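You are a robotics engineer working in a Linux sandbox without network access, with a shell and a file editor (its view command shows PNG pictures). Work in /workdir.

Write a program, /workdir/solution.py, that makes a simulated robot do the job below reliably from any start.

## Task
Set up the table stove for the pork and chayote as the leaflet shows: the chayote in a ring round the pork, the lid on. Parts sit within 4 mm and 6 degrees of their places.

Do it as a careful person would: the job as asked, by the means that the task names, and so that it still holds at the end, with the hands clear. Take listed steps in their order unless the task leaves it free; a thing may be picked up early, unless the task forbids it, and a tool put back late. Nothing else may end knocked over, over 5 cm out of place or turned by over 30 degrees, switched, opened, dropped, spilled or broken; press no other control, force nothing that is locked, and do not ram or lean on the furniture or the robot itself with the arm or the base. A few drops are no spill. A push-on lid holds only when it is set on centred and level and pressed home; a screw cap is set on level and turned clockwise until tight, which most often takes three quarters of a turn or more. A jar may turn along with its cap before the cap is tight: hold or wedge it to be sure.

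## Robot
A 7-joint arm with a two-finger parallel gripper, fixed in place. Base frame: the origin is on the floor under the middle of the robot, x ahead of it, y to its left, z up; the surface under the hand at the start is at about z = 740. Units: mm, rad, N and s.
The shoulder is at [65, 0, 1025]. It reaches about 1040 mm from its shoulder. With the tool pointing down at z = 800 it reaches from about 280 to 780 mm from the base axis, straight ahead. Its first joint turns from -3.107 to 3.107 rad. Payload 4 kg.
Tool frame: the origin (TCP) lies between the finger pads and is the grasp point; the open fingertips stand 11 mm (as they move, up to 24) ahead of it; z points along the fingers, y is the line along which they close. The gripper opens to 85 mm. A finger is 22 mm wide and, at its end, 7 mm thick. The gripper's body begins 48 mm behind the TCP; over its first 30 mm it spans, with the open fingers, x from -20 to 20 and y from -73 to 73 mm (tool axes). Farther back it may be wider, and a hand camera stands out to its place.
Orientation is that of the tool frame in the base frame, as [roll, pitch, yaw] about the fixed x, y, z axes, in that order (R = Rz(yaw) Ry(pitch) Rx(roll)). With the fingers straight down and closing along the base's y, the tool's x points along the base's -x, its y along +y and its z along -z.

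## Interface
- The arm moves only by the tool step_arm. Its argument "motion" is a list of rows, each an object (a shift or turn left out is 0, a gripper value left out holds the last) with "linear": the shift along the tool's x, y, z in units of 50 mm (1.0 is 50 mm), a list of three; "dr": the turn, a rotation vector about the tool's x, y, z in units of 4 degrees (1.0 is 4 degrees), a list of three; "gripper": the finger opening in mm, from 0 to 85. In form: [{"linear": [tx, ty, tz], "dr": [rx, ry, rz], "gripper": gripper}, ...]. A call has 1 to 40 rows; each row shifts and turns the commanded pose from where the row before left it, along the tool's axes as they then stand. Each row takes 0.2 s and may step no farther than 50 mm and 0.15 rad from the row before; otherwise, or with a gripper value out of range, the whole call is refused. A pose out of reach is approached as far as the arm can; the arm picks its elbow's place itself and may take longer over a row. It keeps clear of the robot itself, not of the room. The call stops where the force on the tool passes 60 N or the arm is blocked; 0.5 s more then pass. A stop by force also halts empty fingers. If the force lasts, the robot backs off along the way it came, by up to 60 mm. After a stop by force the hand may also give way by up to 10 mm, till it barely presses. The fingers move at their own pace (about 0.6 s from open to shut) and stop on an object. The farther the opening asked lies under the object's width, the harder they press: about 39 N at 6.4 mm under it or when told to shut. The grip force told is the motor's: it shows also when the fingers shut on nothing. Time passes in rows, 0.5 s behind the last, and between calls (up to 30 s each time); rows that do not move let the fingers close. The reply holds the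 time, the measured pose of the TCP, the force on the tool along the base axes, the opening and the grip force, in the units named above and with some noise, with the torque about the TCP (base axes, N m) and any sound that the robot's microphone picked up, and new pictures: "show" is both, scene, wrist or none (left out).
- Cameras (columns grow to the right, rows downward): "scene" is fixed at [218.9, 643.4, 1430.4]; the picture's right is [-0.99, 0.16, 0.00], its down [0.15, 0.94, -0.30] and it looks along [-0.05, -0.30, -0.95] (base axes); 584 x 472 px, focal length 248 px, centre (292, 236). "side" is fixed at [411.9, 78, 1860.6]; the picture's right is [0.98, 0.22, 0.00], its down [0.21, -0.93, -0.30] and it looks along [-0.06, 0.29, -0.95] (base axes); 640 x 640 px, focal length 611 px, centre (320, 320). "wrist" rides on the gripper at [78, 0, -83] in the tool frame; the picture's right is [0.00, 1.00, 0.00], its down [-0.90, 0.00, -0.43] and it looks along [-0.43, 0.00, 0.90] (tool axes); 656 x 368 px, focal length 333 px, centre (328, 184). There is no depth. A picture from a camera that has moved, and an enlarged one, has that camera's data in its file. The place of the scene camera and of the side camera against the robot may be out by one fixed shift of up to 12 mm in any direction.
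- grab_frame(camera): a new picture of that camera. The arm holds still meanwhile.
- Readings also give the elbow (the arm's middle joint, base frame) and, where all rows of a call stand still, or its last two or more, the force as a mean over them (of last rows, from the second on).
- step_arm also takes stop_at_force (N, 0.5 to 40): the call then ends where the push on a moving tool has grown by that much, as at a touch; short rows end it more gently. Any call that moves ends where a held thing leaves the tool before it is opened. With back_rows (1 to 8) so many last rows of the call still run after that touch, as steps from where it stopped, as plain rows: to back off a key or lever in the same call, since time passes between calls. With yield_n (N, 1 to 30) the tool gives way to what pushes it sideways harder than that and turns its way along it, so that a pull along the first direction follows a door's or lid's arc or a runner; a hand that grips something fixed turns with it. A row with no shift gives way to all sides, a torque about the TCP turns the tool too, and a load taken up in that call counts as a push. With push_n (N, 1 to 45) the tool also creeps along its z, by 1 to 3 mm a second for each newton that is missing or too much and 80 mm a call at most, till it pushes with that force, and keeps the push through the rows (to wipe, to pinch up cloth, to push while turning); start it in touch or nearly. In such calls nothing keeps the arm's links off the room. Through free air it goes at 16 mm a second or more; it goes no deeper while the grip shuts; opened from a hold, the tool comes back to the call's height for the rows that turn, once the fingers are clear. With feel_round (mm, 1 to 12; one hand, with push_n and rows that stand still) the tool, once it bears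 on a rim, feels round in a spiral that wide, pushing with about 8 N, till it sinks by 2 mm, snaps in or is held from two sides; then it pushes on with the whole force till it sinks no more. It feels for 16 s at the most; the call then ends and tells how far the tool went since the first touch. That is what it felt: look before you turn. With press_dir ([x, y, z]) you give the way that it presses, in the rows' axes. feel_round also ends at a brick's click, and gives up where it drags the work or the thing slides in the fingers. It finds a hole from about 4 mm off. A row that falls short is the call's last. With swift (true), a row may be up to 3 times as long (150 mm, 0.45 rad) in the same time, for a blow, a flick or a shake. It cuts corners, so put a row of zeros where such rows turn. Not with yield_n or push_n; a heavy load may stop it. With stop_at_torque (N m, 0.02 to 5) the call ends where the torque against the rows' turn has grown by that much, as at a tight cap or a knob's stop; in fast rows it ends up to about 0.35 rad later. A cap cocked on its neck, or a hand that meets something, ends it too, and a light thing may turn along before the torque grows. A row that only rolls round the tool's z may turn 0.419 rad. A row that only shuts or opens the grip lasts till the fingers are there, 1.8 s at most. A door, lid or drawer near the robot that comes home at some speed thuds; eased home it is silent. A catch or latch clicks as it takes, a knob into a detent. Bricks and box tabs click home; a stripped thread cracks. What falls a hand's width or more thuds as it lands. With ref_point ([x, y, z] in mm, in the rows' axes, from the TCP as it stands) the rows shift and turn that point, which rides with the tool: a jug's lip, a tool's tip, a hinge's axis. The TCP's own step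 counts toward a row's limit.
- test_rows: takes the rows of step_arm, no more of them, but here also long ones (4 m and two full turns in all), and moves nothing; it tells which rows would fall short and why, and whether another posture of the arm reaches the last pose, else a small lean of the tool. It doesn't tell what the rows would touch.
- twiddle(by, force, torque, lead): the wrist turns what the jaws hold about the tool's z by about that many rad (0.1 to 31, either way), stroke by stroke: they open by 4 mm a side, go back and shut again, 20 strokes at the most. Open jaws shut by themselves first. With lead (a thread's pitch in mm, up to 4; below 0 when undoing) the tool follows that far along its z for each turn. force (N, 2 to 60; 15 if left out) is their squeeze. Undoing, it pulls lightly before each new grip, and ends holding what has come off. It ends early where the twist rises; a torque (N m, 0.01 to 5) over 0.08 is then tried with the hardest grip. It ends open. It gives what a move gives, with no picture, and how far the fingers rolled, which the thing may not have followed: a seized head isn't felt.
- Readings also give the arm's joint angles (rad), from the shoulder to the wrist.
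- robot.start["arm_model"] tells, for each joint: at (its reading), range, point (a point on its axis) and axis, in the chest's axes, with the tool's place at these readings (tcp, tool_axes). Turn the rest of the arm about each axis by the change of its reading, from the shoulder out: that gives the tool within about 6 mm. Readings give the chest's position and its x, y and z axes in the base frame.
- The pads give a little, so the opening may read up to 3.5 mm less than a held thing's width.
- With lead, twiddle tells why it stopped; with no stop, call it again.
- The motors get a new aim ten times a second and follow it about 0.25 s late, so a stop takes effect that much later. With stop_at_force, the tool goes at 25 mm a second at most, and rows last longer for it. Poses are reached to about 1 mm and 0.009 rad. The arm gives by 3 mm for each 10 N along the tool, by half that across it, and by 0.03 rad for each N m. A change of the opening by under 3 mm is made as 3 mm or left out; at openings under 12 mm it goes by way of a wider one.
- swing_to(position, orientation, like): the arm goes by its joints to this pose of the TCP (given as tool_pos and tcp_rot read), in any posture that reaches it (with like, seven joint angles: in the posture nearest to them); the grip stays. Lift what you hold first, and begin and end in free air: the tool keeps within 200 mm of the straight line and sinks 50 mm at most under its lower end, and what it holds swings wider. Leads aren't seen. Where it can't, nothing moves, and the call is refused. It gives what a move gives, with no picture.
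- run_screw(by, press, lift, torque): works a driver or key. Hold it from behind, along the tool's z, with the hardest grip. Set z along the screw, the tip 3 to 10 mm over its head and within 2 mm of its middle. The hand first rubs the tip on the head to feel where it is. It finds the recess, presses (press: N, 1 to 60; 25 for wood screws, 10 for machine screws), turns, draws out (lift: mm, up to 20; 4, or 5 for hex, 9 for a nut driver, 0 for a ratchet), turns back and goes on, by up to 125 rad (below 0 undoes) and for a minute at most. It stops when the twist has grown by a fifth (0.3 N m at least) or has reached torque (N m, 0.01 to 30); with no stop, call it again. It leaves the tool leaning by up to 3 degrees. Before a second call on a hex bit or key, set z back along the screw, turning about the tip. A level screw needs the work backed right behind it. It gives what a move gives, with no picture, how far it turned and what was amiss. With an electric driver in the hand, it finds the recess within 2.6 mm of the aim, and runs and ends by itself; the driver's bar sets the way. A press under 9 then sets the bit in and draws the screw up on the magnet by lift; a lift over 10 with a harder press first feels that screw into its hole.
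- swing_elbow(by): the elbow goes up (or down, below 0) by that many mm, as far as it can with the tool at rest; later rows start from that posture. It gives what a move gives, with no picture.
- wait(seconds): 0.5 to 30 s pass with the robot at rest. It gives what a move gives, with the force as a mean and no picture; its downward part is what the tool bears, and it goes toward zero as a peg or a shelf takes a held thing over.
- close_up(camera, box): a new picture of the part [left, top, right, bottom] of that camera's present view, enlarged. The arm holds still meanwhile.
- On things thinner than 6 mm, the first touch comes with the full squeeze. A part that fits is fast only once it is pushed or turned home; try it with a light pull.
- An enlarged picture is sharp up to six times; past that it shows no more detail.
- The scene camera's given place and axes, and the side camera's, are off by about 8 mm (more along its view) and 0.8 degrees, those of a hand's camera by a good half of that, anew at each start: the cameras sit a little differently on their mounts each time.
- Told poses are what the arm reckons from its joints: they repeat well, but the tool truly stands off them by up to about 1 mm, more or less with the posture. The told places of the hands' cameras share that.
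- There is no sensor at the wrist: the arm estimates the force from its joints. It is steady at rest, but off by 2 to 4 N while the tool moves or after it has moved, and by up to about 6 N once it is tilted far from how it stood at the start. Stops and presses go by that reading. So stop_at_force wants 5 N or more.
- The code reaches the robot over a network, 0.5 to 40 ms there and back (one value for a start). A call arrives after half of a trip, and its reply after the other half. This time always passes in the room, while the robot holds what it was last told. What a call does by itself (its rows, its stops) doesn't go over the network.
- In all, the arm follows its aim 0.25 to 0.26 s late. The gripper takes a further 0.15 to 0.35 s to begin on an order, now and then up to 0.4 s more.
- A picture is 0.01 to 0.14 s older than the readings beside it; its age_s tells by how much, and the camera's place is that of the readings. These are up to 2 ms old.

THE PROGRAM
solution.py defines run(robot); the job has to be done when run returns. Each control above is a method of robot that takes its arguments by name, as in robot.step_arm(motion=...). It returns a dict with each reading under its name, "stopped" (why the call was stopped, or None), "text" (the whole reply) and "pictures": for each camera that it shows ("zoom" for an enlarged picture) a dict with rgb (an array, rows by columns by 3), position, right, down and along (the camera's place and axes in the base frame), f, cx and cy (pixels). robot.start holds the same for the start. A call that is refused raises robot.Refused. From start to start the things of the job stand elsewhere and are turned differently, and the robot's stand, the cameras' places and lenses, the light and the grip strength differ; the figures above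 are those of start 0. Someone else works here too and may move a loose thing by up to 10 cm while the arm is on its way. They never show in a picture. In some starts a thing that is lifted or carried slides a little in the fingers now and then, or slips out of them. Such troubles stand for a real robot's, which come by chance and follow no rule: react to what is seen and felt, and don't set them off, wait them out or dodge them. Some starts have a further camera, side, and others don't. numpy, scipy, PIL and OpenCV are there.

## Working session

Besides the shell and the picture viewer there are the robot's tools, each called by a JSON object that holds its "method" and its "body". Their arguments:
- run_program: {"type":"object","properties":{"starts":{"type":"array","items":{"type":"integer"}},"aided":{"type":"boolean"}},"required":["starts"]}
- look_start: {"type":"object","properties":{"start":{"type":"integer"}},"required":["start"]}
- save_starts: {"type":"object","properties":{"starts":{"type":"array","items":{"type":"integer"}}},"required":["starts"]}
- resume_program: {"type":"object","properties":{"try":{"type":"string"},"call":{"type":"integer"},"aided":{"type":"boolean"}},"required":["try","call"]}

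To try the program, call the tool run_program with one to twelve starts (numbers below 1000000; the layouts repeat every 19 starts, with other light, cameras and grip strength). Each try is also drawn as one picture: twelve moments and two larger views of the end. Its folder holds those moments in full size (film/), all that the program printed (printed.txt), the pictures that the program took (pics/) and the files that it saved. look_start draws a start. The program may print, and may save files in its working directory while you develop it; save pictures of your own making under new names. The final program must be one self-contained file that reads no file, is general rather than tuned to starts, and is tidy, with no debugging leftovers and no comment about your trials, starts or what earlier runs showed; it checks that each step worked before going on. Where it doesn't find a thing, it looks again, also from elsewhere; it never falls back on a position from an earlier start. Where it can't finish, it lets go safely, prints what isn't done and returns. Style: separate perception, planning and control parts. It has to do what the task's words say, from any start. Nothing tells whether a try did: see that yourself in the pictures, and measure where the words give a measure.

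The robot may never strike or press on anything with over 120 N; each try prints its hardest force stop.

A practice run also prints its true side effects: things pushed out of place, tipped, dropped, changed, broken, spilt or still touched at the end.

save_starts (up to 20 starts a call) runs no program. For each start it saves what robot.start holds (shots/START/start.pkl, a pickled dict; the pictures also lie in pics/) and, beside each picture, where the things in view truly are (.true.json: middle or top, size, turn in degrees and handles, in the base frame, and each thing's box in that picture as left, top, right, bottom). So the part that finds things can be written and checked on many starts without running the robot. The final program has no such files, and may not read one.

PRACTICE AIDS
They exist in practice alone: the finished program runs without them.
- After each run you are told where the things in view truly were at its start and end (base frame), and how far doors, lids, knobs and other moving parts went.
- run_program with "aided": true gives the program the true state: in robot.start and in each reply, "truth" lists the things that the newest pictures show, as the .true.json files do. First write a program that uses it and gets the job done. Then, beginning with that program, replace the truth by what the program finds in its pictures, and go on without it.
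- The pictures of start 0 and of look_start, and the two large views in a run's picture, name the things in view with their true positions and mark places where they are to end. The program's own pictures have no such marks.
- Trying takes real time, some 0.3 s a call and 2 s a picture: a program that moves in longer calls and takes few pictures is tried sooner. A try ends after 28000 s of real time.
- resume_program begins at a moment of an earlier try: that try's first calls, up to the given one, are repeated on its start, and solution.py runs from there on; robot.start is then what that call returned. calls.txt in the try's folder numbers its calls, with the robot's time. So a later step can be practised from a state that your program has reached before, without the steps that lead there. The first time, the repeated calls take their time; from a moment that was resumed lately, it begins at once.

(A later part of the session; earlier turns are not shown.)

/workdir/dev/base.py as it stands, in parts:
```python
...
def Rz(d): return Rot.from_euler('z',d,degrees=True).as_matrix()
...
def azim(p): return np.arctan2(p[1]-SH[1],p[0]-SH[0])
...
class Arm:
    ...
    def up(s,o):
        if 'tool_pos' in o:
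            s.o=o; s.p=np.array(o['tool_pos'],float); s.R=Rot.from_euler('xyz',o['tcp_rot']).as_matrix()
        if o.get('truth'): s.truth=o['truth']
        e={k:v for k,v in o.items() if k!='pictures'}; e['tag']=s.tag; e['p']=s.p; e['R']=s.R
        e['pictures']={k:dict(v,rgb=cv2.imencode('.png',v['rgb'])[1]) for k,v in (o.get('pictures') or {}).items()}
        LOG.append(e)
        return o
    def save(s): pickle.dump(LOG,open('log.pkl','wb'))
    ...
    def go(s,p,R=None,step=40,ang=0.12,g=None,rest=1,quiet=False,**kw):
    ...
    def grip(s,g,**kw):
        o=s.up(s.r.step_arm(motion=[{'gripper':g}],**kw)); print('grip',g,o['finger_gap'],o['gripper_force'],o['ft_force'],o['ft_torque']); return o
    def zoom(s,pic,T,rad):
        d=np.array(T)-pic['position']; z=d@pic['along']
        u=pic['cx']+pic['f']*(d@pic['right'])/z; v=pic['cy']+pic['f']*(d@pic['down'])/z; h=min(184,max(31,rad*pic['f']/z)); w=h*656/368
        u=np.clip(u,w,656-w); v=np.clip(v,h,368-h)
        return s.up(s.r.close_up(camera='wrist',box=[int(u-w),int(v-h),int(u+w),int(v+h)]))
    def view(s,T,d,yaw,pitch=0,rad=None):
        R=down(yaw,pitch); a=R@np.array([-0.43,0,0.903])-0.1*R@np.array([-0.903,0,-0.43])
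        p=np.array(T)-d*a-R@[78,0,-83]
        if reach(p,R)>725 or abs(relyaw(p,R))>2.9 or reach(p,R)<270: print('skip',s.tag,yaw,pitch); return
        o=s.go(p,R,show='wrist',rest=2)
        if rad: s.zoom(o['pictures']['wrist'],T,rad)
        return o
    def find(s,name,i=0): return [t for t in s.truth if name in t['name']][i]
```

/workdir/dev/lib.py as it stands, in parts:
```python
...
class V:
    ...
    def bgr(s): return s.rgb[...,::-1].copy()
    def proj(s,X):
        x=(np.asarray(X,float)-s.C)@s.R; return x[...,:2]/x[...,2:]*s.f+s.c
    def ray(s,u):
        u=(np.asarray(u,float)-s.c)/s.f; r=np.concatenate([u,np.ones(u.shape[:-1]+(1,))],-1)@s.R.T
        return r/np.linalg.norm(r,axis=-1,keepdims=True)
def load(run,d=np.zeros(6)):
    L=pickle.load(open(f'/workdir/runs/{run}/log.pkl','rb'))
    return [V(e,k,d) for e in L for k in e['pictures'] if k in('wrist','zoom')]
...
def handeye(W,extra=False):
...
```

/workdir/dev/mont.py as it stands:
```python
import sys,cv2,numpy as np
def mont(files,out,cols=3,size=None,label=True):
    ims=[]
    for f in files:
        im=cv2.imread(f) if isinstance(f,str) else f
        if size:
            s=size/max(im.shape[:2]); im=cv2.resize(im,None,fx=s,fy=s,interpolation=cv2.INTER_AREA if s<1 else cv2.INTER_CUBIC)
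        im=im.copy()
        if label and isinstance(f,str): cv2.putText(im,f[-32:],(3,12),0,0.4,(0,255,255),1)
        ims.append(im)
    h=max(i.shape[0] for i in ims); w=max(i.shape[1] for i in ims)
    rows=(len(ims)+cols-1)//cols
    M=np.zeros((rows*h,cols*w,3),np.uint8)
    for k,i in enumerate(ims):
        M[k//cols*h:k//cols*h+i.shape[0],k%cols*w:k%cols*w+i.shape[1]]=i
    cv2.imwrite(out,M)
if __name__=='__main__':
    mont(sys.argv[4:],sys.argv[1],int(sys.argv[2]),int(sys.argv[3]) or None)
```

View /tmp/a.png

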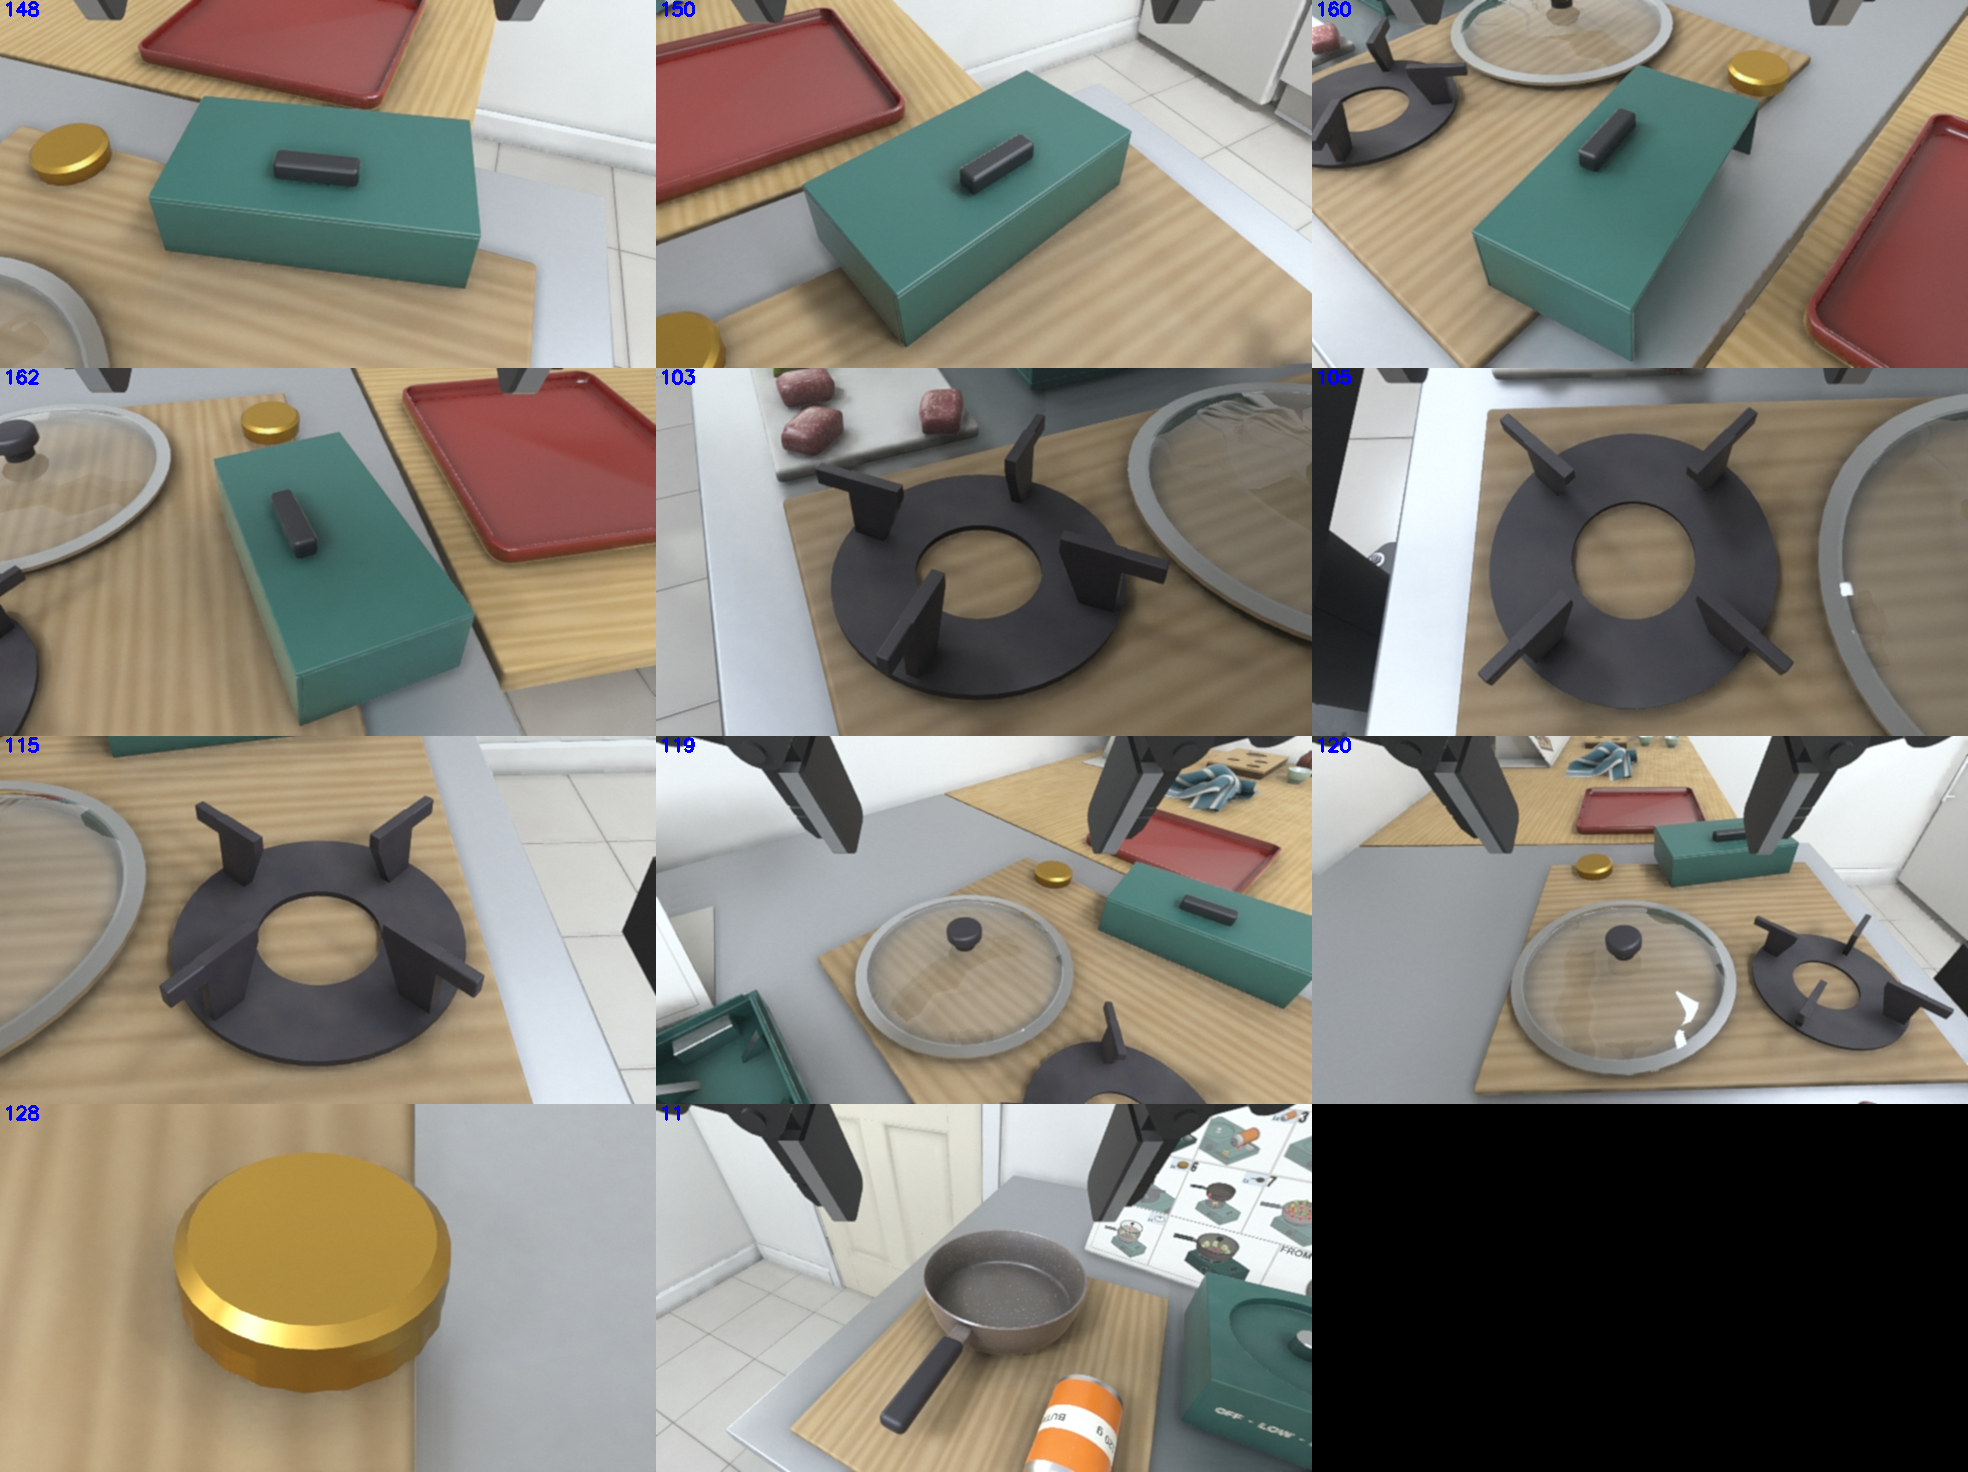

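```bash
cd /workdir; cat dev/base.py > solution.py; cat >> solution.py <<'E'
def run(robot):
    a=Arm(robot)
    try:
        st=a.find('table stove'); S=Rz(st['yaw']); c=np.array(st['centre'])
        pn=a.find('deep pan'); P=Rz(pn['yaw']); pc=np.array(pn['centre'])
        for name,T,d,rad,vs in [('bay',c+S@[94,7,-15],260,None,[(160,0),(150,-25),(100,-15),(80,0),(160,22),(0,0),(0,-25),(-80,0),(-100,-25),(-100,-40),(-150,-25)]),
              ('pan',pc+P@[0,67,0],330,None,[(160,0),(150,-25),(150,-40),(100,-25),(80,0),(60,22),(0,0),(0,22),(-80,0),(-100,-25),(-130,-40)]),
              ('handle',pc+P@[0,-110,25],270,85,[(150,-25),(100,-35),(60,22),(0,0),(-80,0),(-100,-35)]),
              ('lid',np.array([535,-220,775.]),330,120,[(160,0),(150,-25),(150,-45),(100,-40),(60,22),(0,0),(-80,0),(-130,-30)])]:
            a.tag=name
            az=np.degrees(azim(T))
            for yaw,pitch in vs[::1 if a.o['joint angles'][6]>0 else -1]:
                o=a.view(T,d+(-1.6*pitch if pitch<0 else 0),az+yaw,pitch,rad)
                if o and name=='lid': a.tag='knob'; a.zoom(o['pictures']['wrist'],T+[0,0,20],55); a.tag=name
            a.go([*a.p[:2],1000])
        a.tag='fingers'
        sc=robot.start['pictures']['scene']
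        p=np.array([380,330,1080.]); x=p-sc['position']; x/=np.linalg.norm(x)
        z=np.array([0.5,0.5,-1.]); z-=x*(x@z); z/=np.linalg.norm(z)
        a.go(p,np.array([x,np.cross(z,x),z]).T)
        for g in (85,70,55,42,34,28,14,0):
            a.grip(g); 
            d=a.p-40*z-sc['position']; u=sc['cx']+sc['f']*(d@sc['right'])/(d@sc['along']); v=sc['cy']+sc['f']*(d@sc['down'])/(d@sc['along'])
            a.up(robot.close_up(camera='scene',box=[int(u-55),int(v-45),int(u+55),int(v+45)]))
            a.up(robot.grab_frame(camera='wrist'))
    finally: a.save()
    print(' \n'*1500)
E
```

```text
(no output)
```

{"method": "run_program", "body": {"starts": [3], "aided": true}}

```text
start 3: the program ran to its end; ended at 88 s after 80 calls; force stops 0; side effects: none; picture: runs/007_start3/film.png
truly, at the start (base frame, mm): table stove middle [568.0, 111.0, 784.0], turned -90.0 degrees; gas cartridge middle [361.0, 369.0, 783.0], turned -86.0 degrees; cartridge cover middle [451.0, -411.0, 779.0], turned -174.0 degrees; stove pan support middle [355.0, -161.0, 771.0], turned -89.0 degrees; brass burner head middle [587.0, -409.0, 756.0], turned 59.0 degrees; small deep pan middle [469.0, 525.0, 781.0], turned -86.0 degrees; raw chayote piece middle [360.0, 232.0, 764.0], turned 1.0 degrees; raw chayote piece middle [296.0, 231.0, 764.0], turned 9.0 degrees; raw chayote piece middle [382.0, 164.0, 764.0], turned 94.0 degrees; raw chayote piece middle [297.0, 182.0, 764.0], turned 2.0 degrees; raw chayote piece middle [370.0, -51.0, 764.0], turned -170.0 degrees; raw chayote piece middle [298.0, 133.0, 764.0], turned -6.0 degrees; raw chayote piece middle [364.0, 86.0, 764.0], turned 2.0 degrees; raw chayote piece middle [300.0, 84.0, 764.0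], turned 9.0 degrees; pork collar piece middle [364.0, 37.0, 759.0], turned -7.0 degrees; pork collar piece middle [300.0, 35.0, 759.0], turned 2.0 degrees
truly, at the end (base frame, mm): table stove middle [568.0, 111.0, 784.0], turned -90.0 degrees; gas cartridge middle [361.0, 369.0, 783.0], turned -86.0 degrees; cartridge cover middle [451.0, -411.0, 779.0], turned -174.0 degrees; stove pan support middle [355.0, -161.0, 771.0], turned -89.0 degrees; brass burner head middle [587.0, -409.0, 756.0], turned 59.0 degrees; small deep pan middle [469.0, 525.0, 781.0], turned -86.0 degrees; raw chayote piece middle [360.0, 232.0, 764.0], turned 1.0 degrees; raw chayote piece middle [296.0, 231.0, 764.0], turned 9.0 degrees; raw chayote piece middle [382.0, 164.0, 764.0], turned 94.0 degrees; raw chayote piece middle [297.0, 182.0, 764.0], turned 2.0 degrees; raw chayote piece middle [370.0, -51.0, 764.0], turned -170.0 degrees; raw chayote piece middle [298.0, 133.0, 764.0], turned -6.0 degrees; raw chayote piece middle [364.0, 86.0, 764.0], turned 2.0 degrees; raw chayote piece middle [300.0, 84.0, 764.0], turned 9.0 degrees; pork collar piece middle [364.0, 37.0, 759.0], turned -7.0 degrees; pork collar piece middle [300.0, 35.0, 759.0], turned 2.0 degrees
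```

```bash
cd /workdir/dev; grep -E "grip|STOP" ../runs/007_start3/printed.txt; python3 - <<'E'
from lib import *
A=load('007_start3')
d=handeye([v for v in A if v.kind=='wrist' and v.tag!='fingers'])
open('lib.py','a').write(f'D7=np.array({d.tolist()})\n')
def L(tag,kind): return [i for i,v in enumerate(A) if v.tag==tag and v.kind==kind]
for t in dict.fromkeys(v.tag for v in A): print(t,L(t,'wrist'),L(t,'zoom'))
ims=[]
for i in L('fingers','zoom'):
    v=A[i]; y,z=np.meshgrid(np.arange(-80,80,1/3),np.arange(-110,40,1/3))
    X=v.e['p']+y[...,None]*v.e['R'][:,1]+z[...,None]*v.e['R'][:,2]-10*v.e['R'][:,0]
    im=cv2.remap(v.bgr,v.proj(X).astype('f4'),None,1)
    im=(255*(im/255)**0.6).astype('u1')
    for k in range(0,480,30): im[::3,k]=(0,0,255) if k==240 else (0,200,0)
    for k in range(0,450,30): im[k,::3]=(0,0,255) if k==330 else (0,200,0)
    ims.append(im)
mont(ims,'/tmp/a.png',4)
E
```

```text
grip 85 85.2 0.0 [-1.1, -2.1, -1.7] [0.28, -0.29, 0.5]
grip 70 70.1 0.1 [-1.1, -2.2, -1.7] [0.28, -0.29, 0.5]
grip 55 55.2 0.0 [-1.0, -2.1, -1.7] [0.3, -0.29, 0.5]
grip 42 42.0 0.0 [-0.9, -2.2, -1.7] [0.29, -0.29, 0.52]
grip 34 34.1 0.1 [-1.0, -2.1, -1.7] [0.28, -0.29, 0.49]
grip 28 28.1 0.1 [-0.9, -2.1, -1.7] [0.29, -0.29, 0.51]
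grip 14 13.9 0.1 [-1.0, -2.2, -1.7] [0.3, -0.29, 0.5]
grip 0 0.0 18.6 [-1.0, -2.1, -1.7] [0.28, -0.29, 0.5]
2310 0.328 [ 0.98 -0.72 -0.17] [-0.16 -0.32  0.16] []
1886 0.226 [ 0.62 -1.02 -0.1 ] [-0.2  -0.23  0.08] []
1650 0.181 [ 0.62 -1.02 -0.51] [-0.2  -0.23  0.09] []
start [0] []
bay [1, 2, 3, 4, 5, 6, 7, 8, 9, 10] []
pan [11, 12, 13, 14, 15] []
handle [16, 18, 20, 22, 24, 26] [17, 19, 21, 23, 25, 27]
lid [28, 31, 34, 37, 40, 43, 46, 49] [29, 32, 35, 38, 41, 44, 47, 50]
knob [] [30, 33, 36, 39, 42, 45, 48, 51]
fingers [53, 55, 57, 59, 61, 63, 65, 67] [52, 54, 56, 58, 60, 62, 64, 66]
```

View /tmp/a.png

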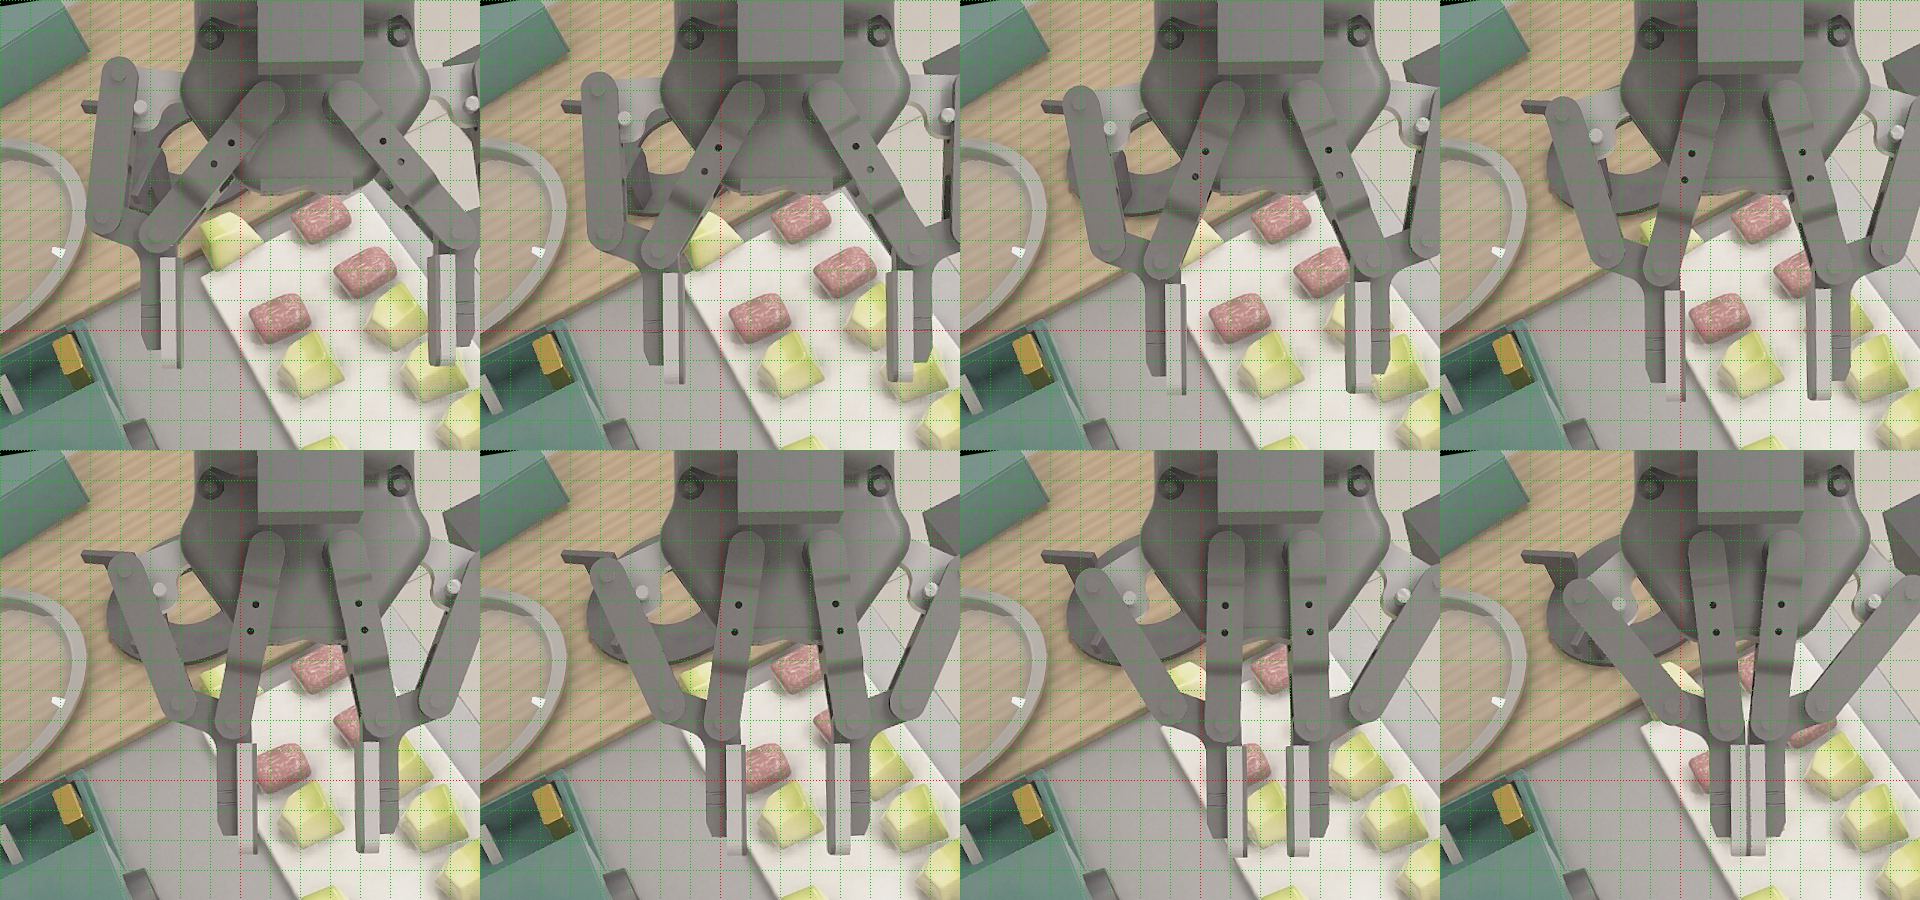

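```bash
cd /workdir/dev; cat >> lib.py <<'E'
def tri(obs):
    A=np.zeros((3,3)); b=np.zeros(3)
    for v,u in obs:
        r=v.ray(u); P=np.eye(3)-np.outer(r,r); A+=P; b+=P@v.C
    X=np.linalg.solve(A,b); return X,max(np.linalg.norm(v.proj(X)-u) for v,u in obs)
def plane(v,O,ex,ey,xr,yr,s=4,gam=0.7,grid=10):
    x,y=np.meshgrid(np.arange(xr[0],xr[1],1/s),np.arange(yr[1],yr[0],-1/s))
    X=O+x[...,None]*ex+y[...,None]*ey
    im=cv2.remap(v.bgr,v.proj(X).astype('f4'),None,cv2.INTER_CUBIC); im=(255*(im/255)**gam).astype('u1')
    for k in range(int(np.ceil(xr[0]/grid))*grid,xr[1],grid):
        c=int(round((k-xr[0])*s)); im[::4,c]=(0,0,255) if k%50==0 else (0,220,220)
        if k%20==0: cv2.putText(im,str(k),(c-8,10),0,0.35,(255,0,0),1)
    for k in range(int(np.floor(yr[0]/grid))*grid+grid,yr[1],grid):
        c=int(round((yr[1]-k)*s)); im[c,::4]=(0,0,255) if k%50==0 else (0,220,220)
        if k%20==0: cv2.putText(im,str(k),(0,c+4),0,0.35,(255,0,0),1)
    return im
E
python3 - <<'E'
from lib import *
A=load('007_start3',D7)
ims=[]
for i in [2,3,5,6,8,9]:
    im=cv2.resize(A[i].bgr[:330,100:556],None,fx=2,fy=2,interpolation=cv2.INTER_CUBIC); im=(255*(im/255)**0.7).astype('u1'); cv2.putText(im,str(i),(3,15),0,0.6,(255,0,0),2); ims.append(im)
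mont(ims,'/tmp/a.png',2)
E
```

```text
(no output)
```

View /tmp/a.png

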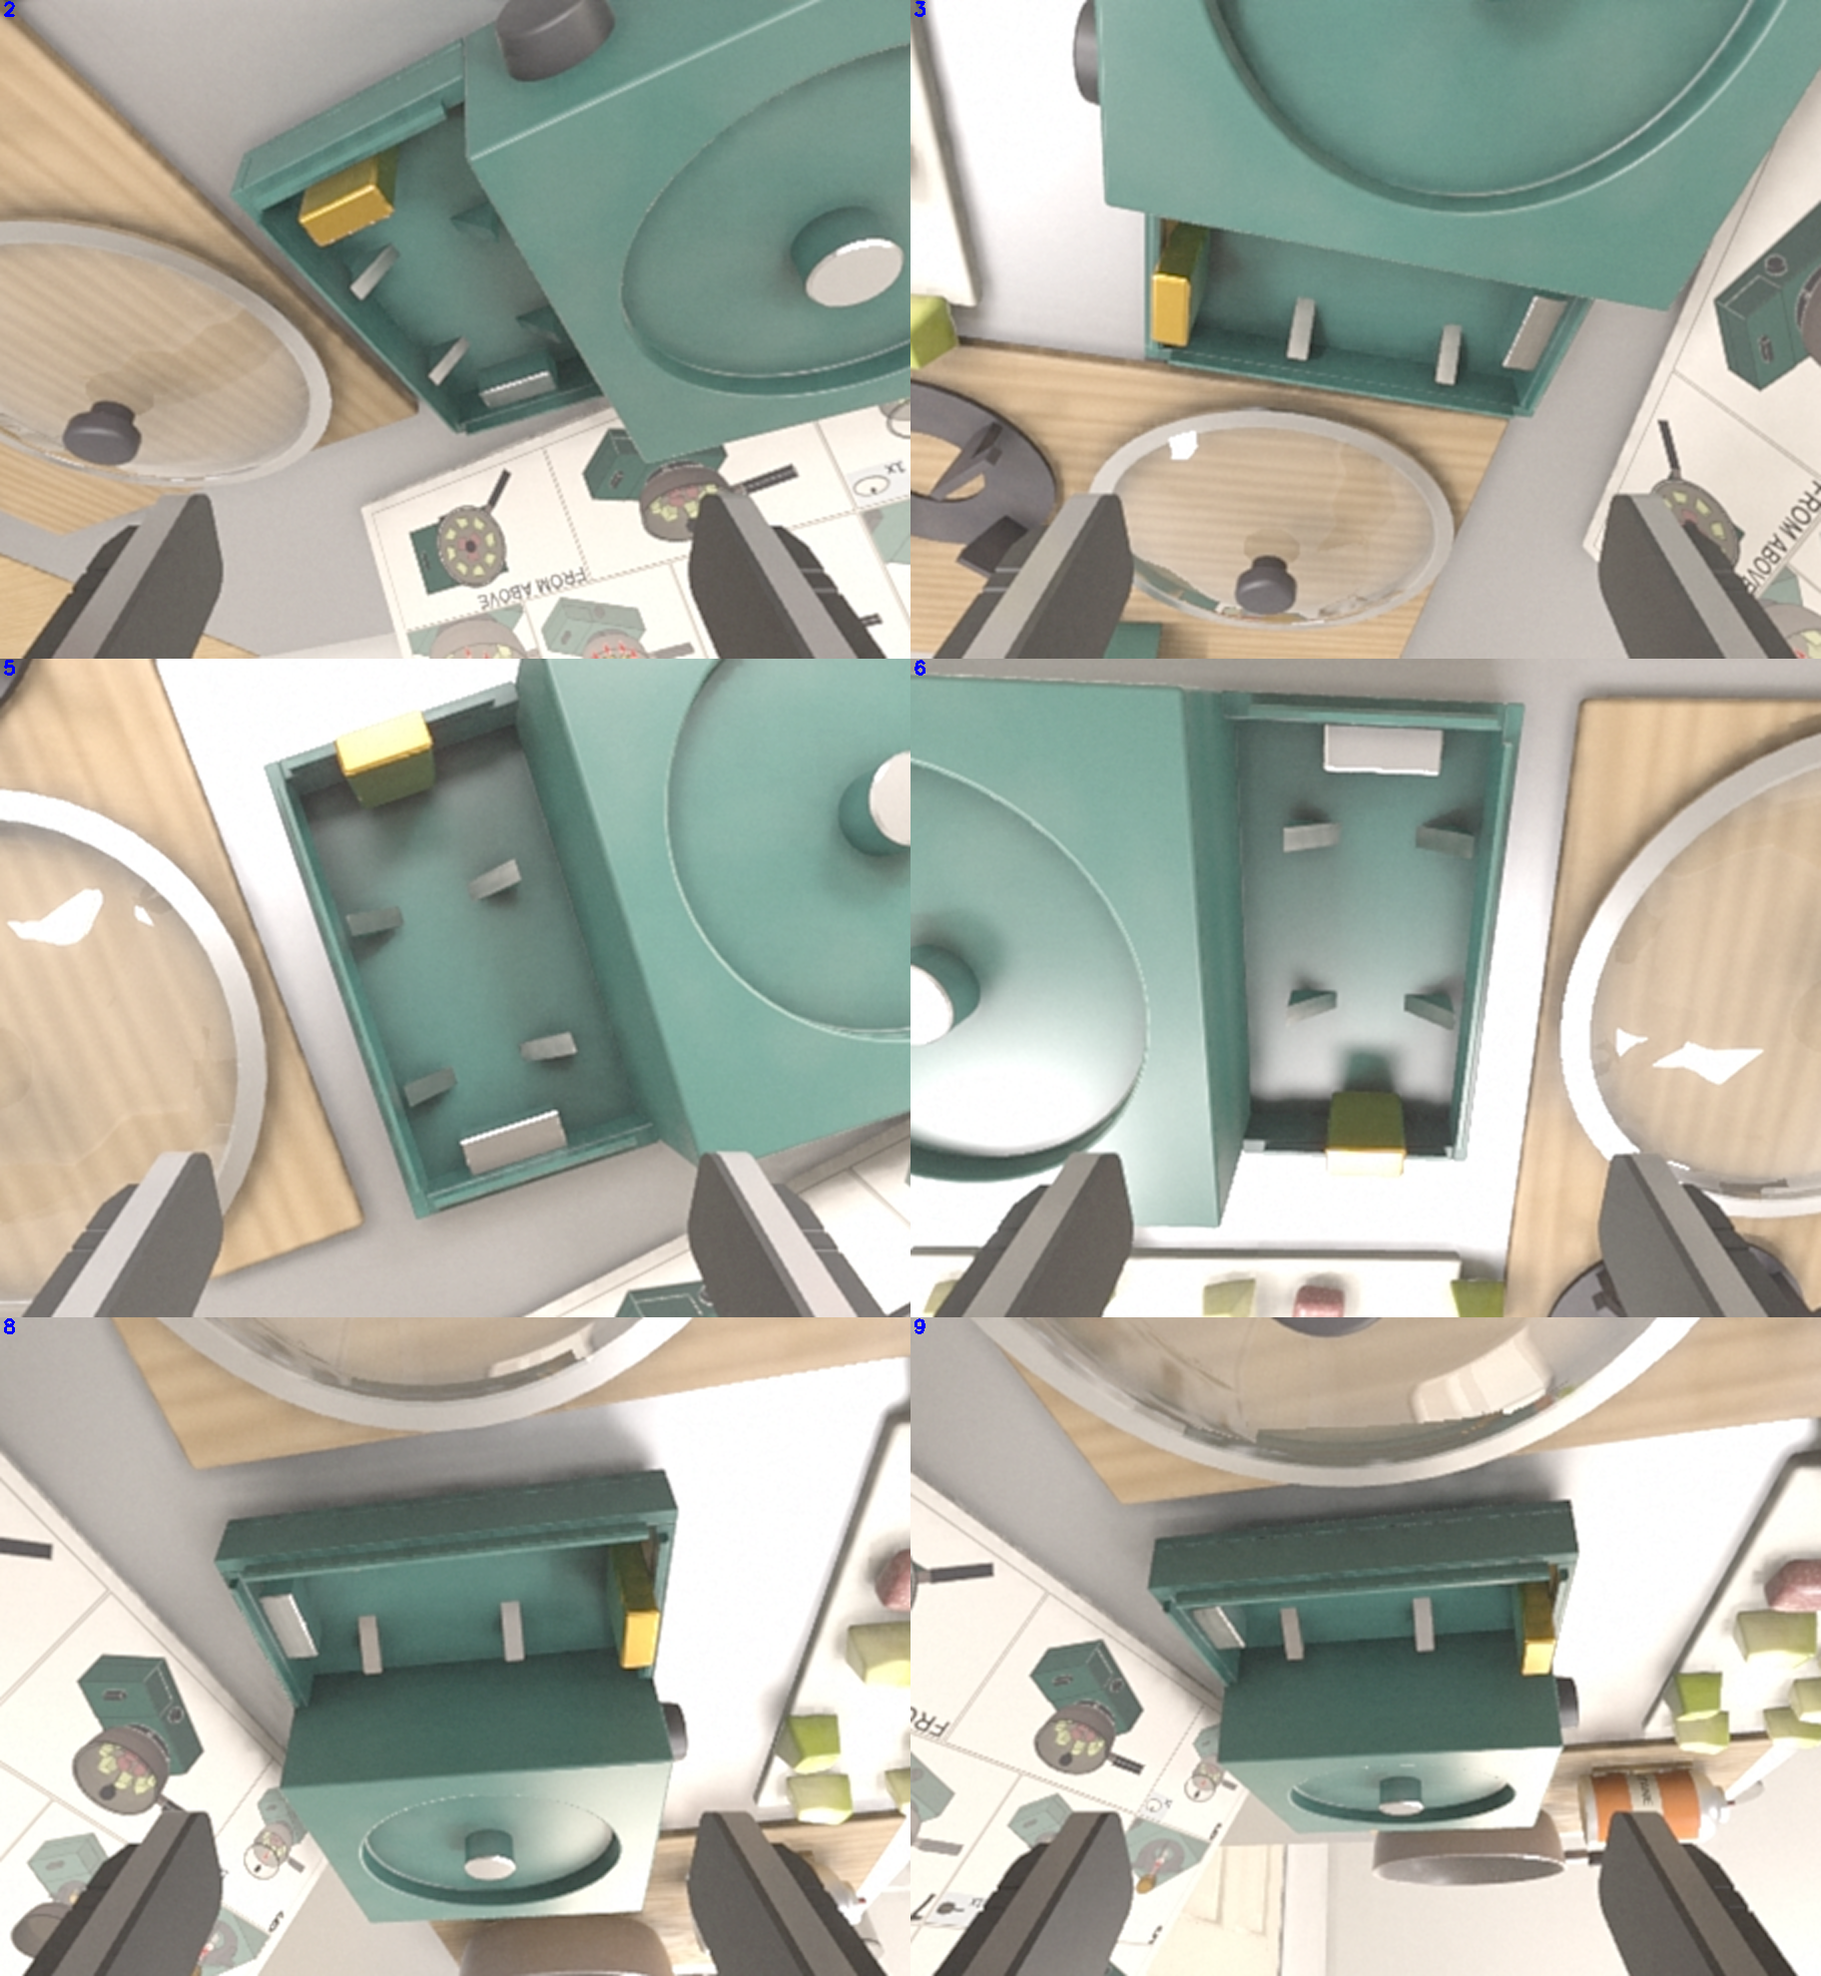

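```bash
cd /workdir/dev; python3 - <<'E'
from lib import *
A=load('007_start3',D7)
idx=[2,3,5,6,8,9]
def T(name,*ps):
    obs=[]
    for x,y in ps:
        k=y//660*2+x//912; obs.append((A[idx[k]],np.array([100+(x%912+.5)/2-.5,(y%660+.5)/2-.5])))
    X,e=tri(obs); print(name,(Rz(-90).T@(X-[568,111,740])-[0,7,0]).round(1),round(e,1))
T('top+-',(470,160),(1108,204),(1221,1228),(672,1764),(1565,1749))
T('top++',(640,459),(1667,309),(1185,689),(283,1791),(1221,1766))
T('peg',(856,272),(491,1869),(1404,1811))
T('brass+-',(301,213),(1157,342),(659,1609),(336,742))
T('brass++',(320,247),(1188,347),(630,1611),(344,773))
T('brass-+',(396,212),(1192,280),(624,1670),(432,745))
T('steel--',(1327,769),(558,1113),(317,1658),(551,371))
T('steel+-',(1441,776),(461,1144),(296,1598),(480,392))
T('w f- top',(519,871),(1291,1017),(515,1664));T('w f- bot',(474,888),(1338,1001),(511,1606))
T('w b- top',(575,1046),(1286,841),(373,1677));T('w b- bot',(523,1051),(1340,834),(368,1620))
T('w f+ top',(350,927),(1456,1023),(1300,360));T('w f+ bot',(401,919),(1407,1004),(1306,299))
T('wall++',(1526,706),(217,1563),(1151,1592),(1535,417),(418,1221))
T('wall+-',(678,1510),(1580,1553),(266,769),(233,191))
T('lip+',(231,1583),(1168,1612),(1516,414));T('lip-',(657,1537),(1556,1577),(1170,362))
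T('bot+-',(666,1472),(1573,1503),(246,153))
ims=[]
for i in [11,12,13,17,19,21,27,32,35,36,39,42]:
    im=A[i].bgr; cv2.putText(im,str(i),(3,15),0,0.6,(255,0,0),2); ims.append(im)
mont(ims,'/tmp/a.png',3)
E
```

```text
top+- [ 39.6 -91.9  81.2] 1.1
top++ [41.4 89.2 80.6] 3.0
peg [-50.7  -1.3  86.7] 0.7
brass+- [110.2 -84.3  54.6] 2.7
brass++ [111.1 -72.1  56.1] 2.3
brass-+ [ 78.5 -71.6  57. ] 1.3
steel-- [75.  68.3 28.8] 1.1
steel+- [114.7  66.9  28.9] 2.0
w f- top [ 61.3 -25.4  32.7] 1.4
w f- bot [ 78.8 -26.9  11.4] 1.9
w b- top [61.3 44.2 32.8] 0.8
w b- bot [79.6 43.3 11.5] 0.8
w f+ top [128.6 -25.6  32.4] 0.5
w f+ bot [110.  -26.4  11.2] 1.3
wall++ [140.3  90.   33.2] 1.4
wall+- [139.1 -93.1  31.7] 0.9
lip+ [135.7  81.4  40.3] 3.7
lip- [135.3 -83.   40.4] 2.1
bot+- [138.8 -93.6   6.6] 0.6
```

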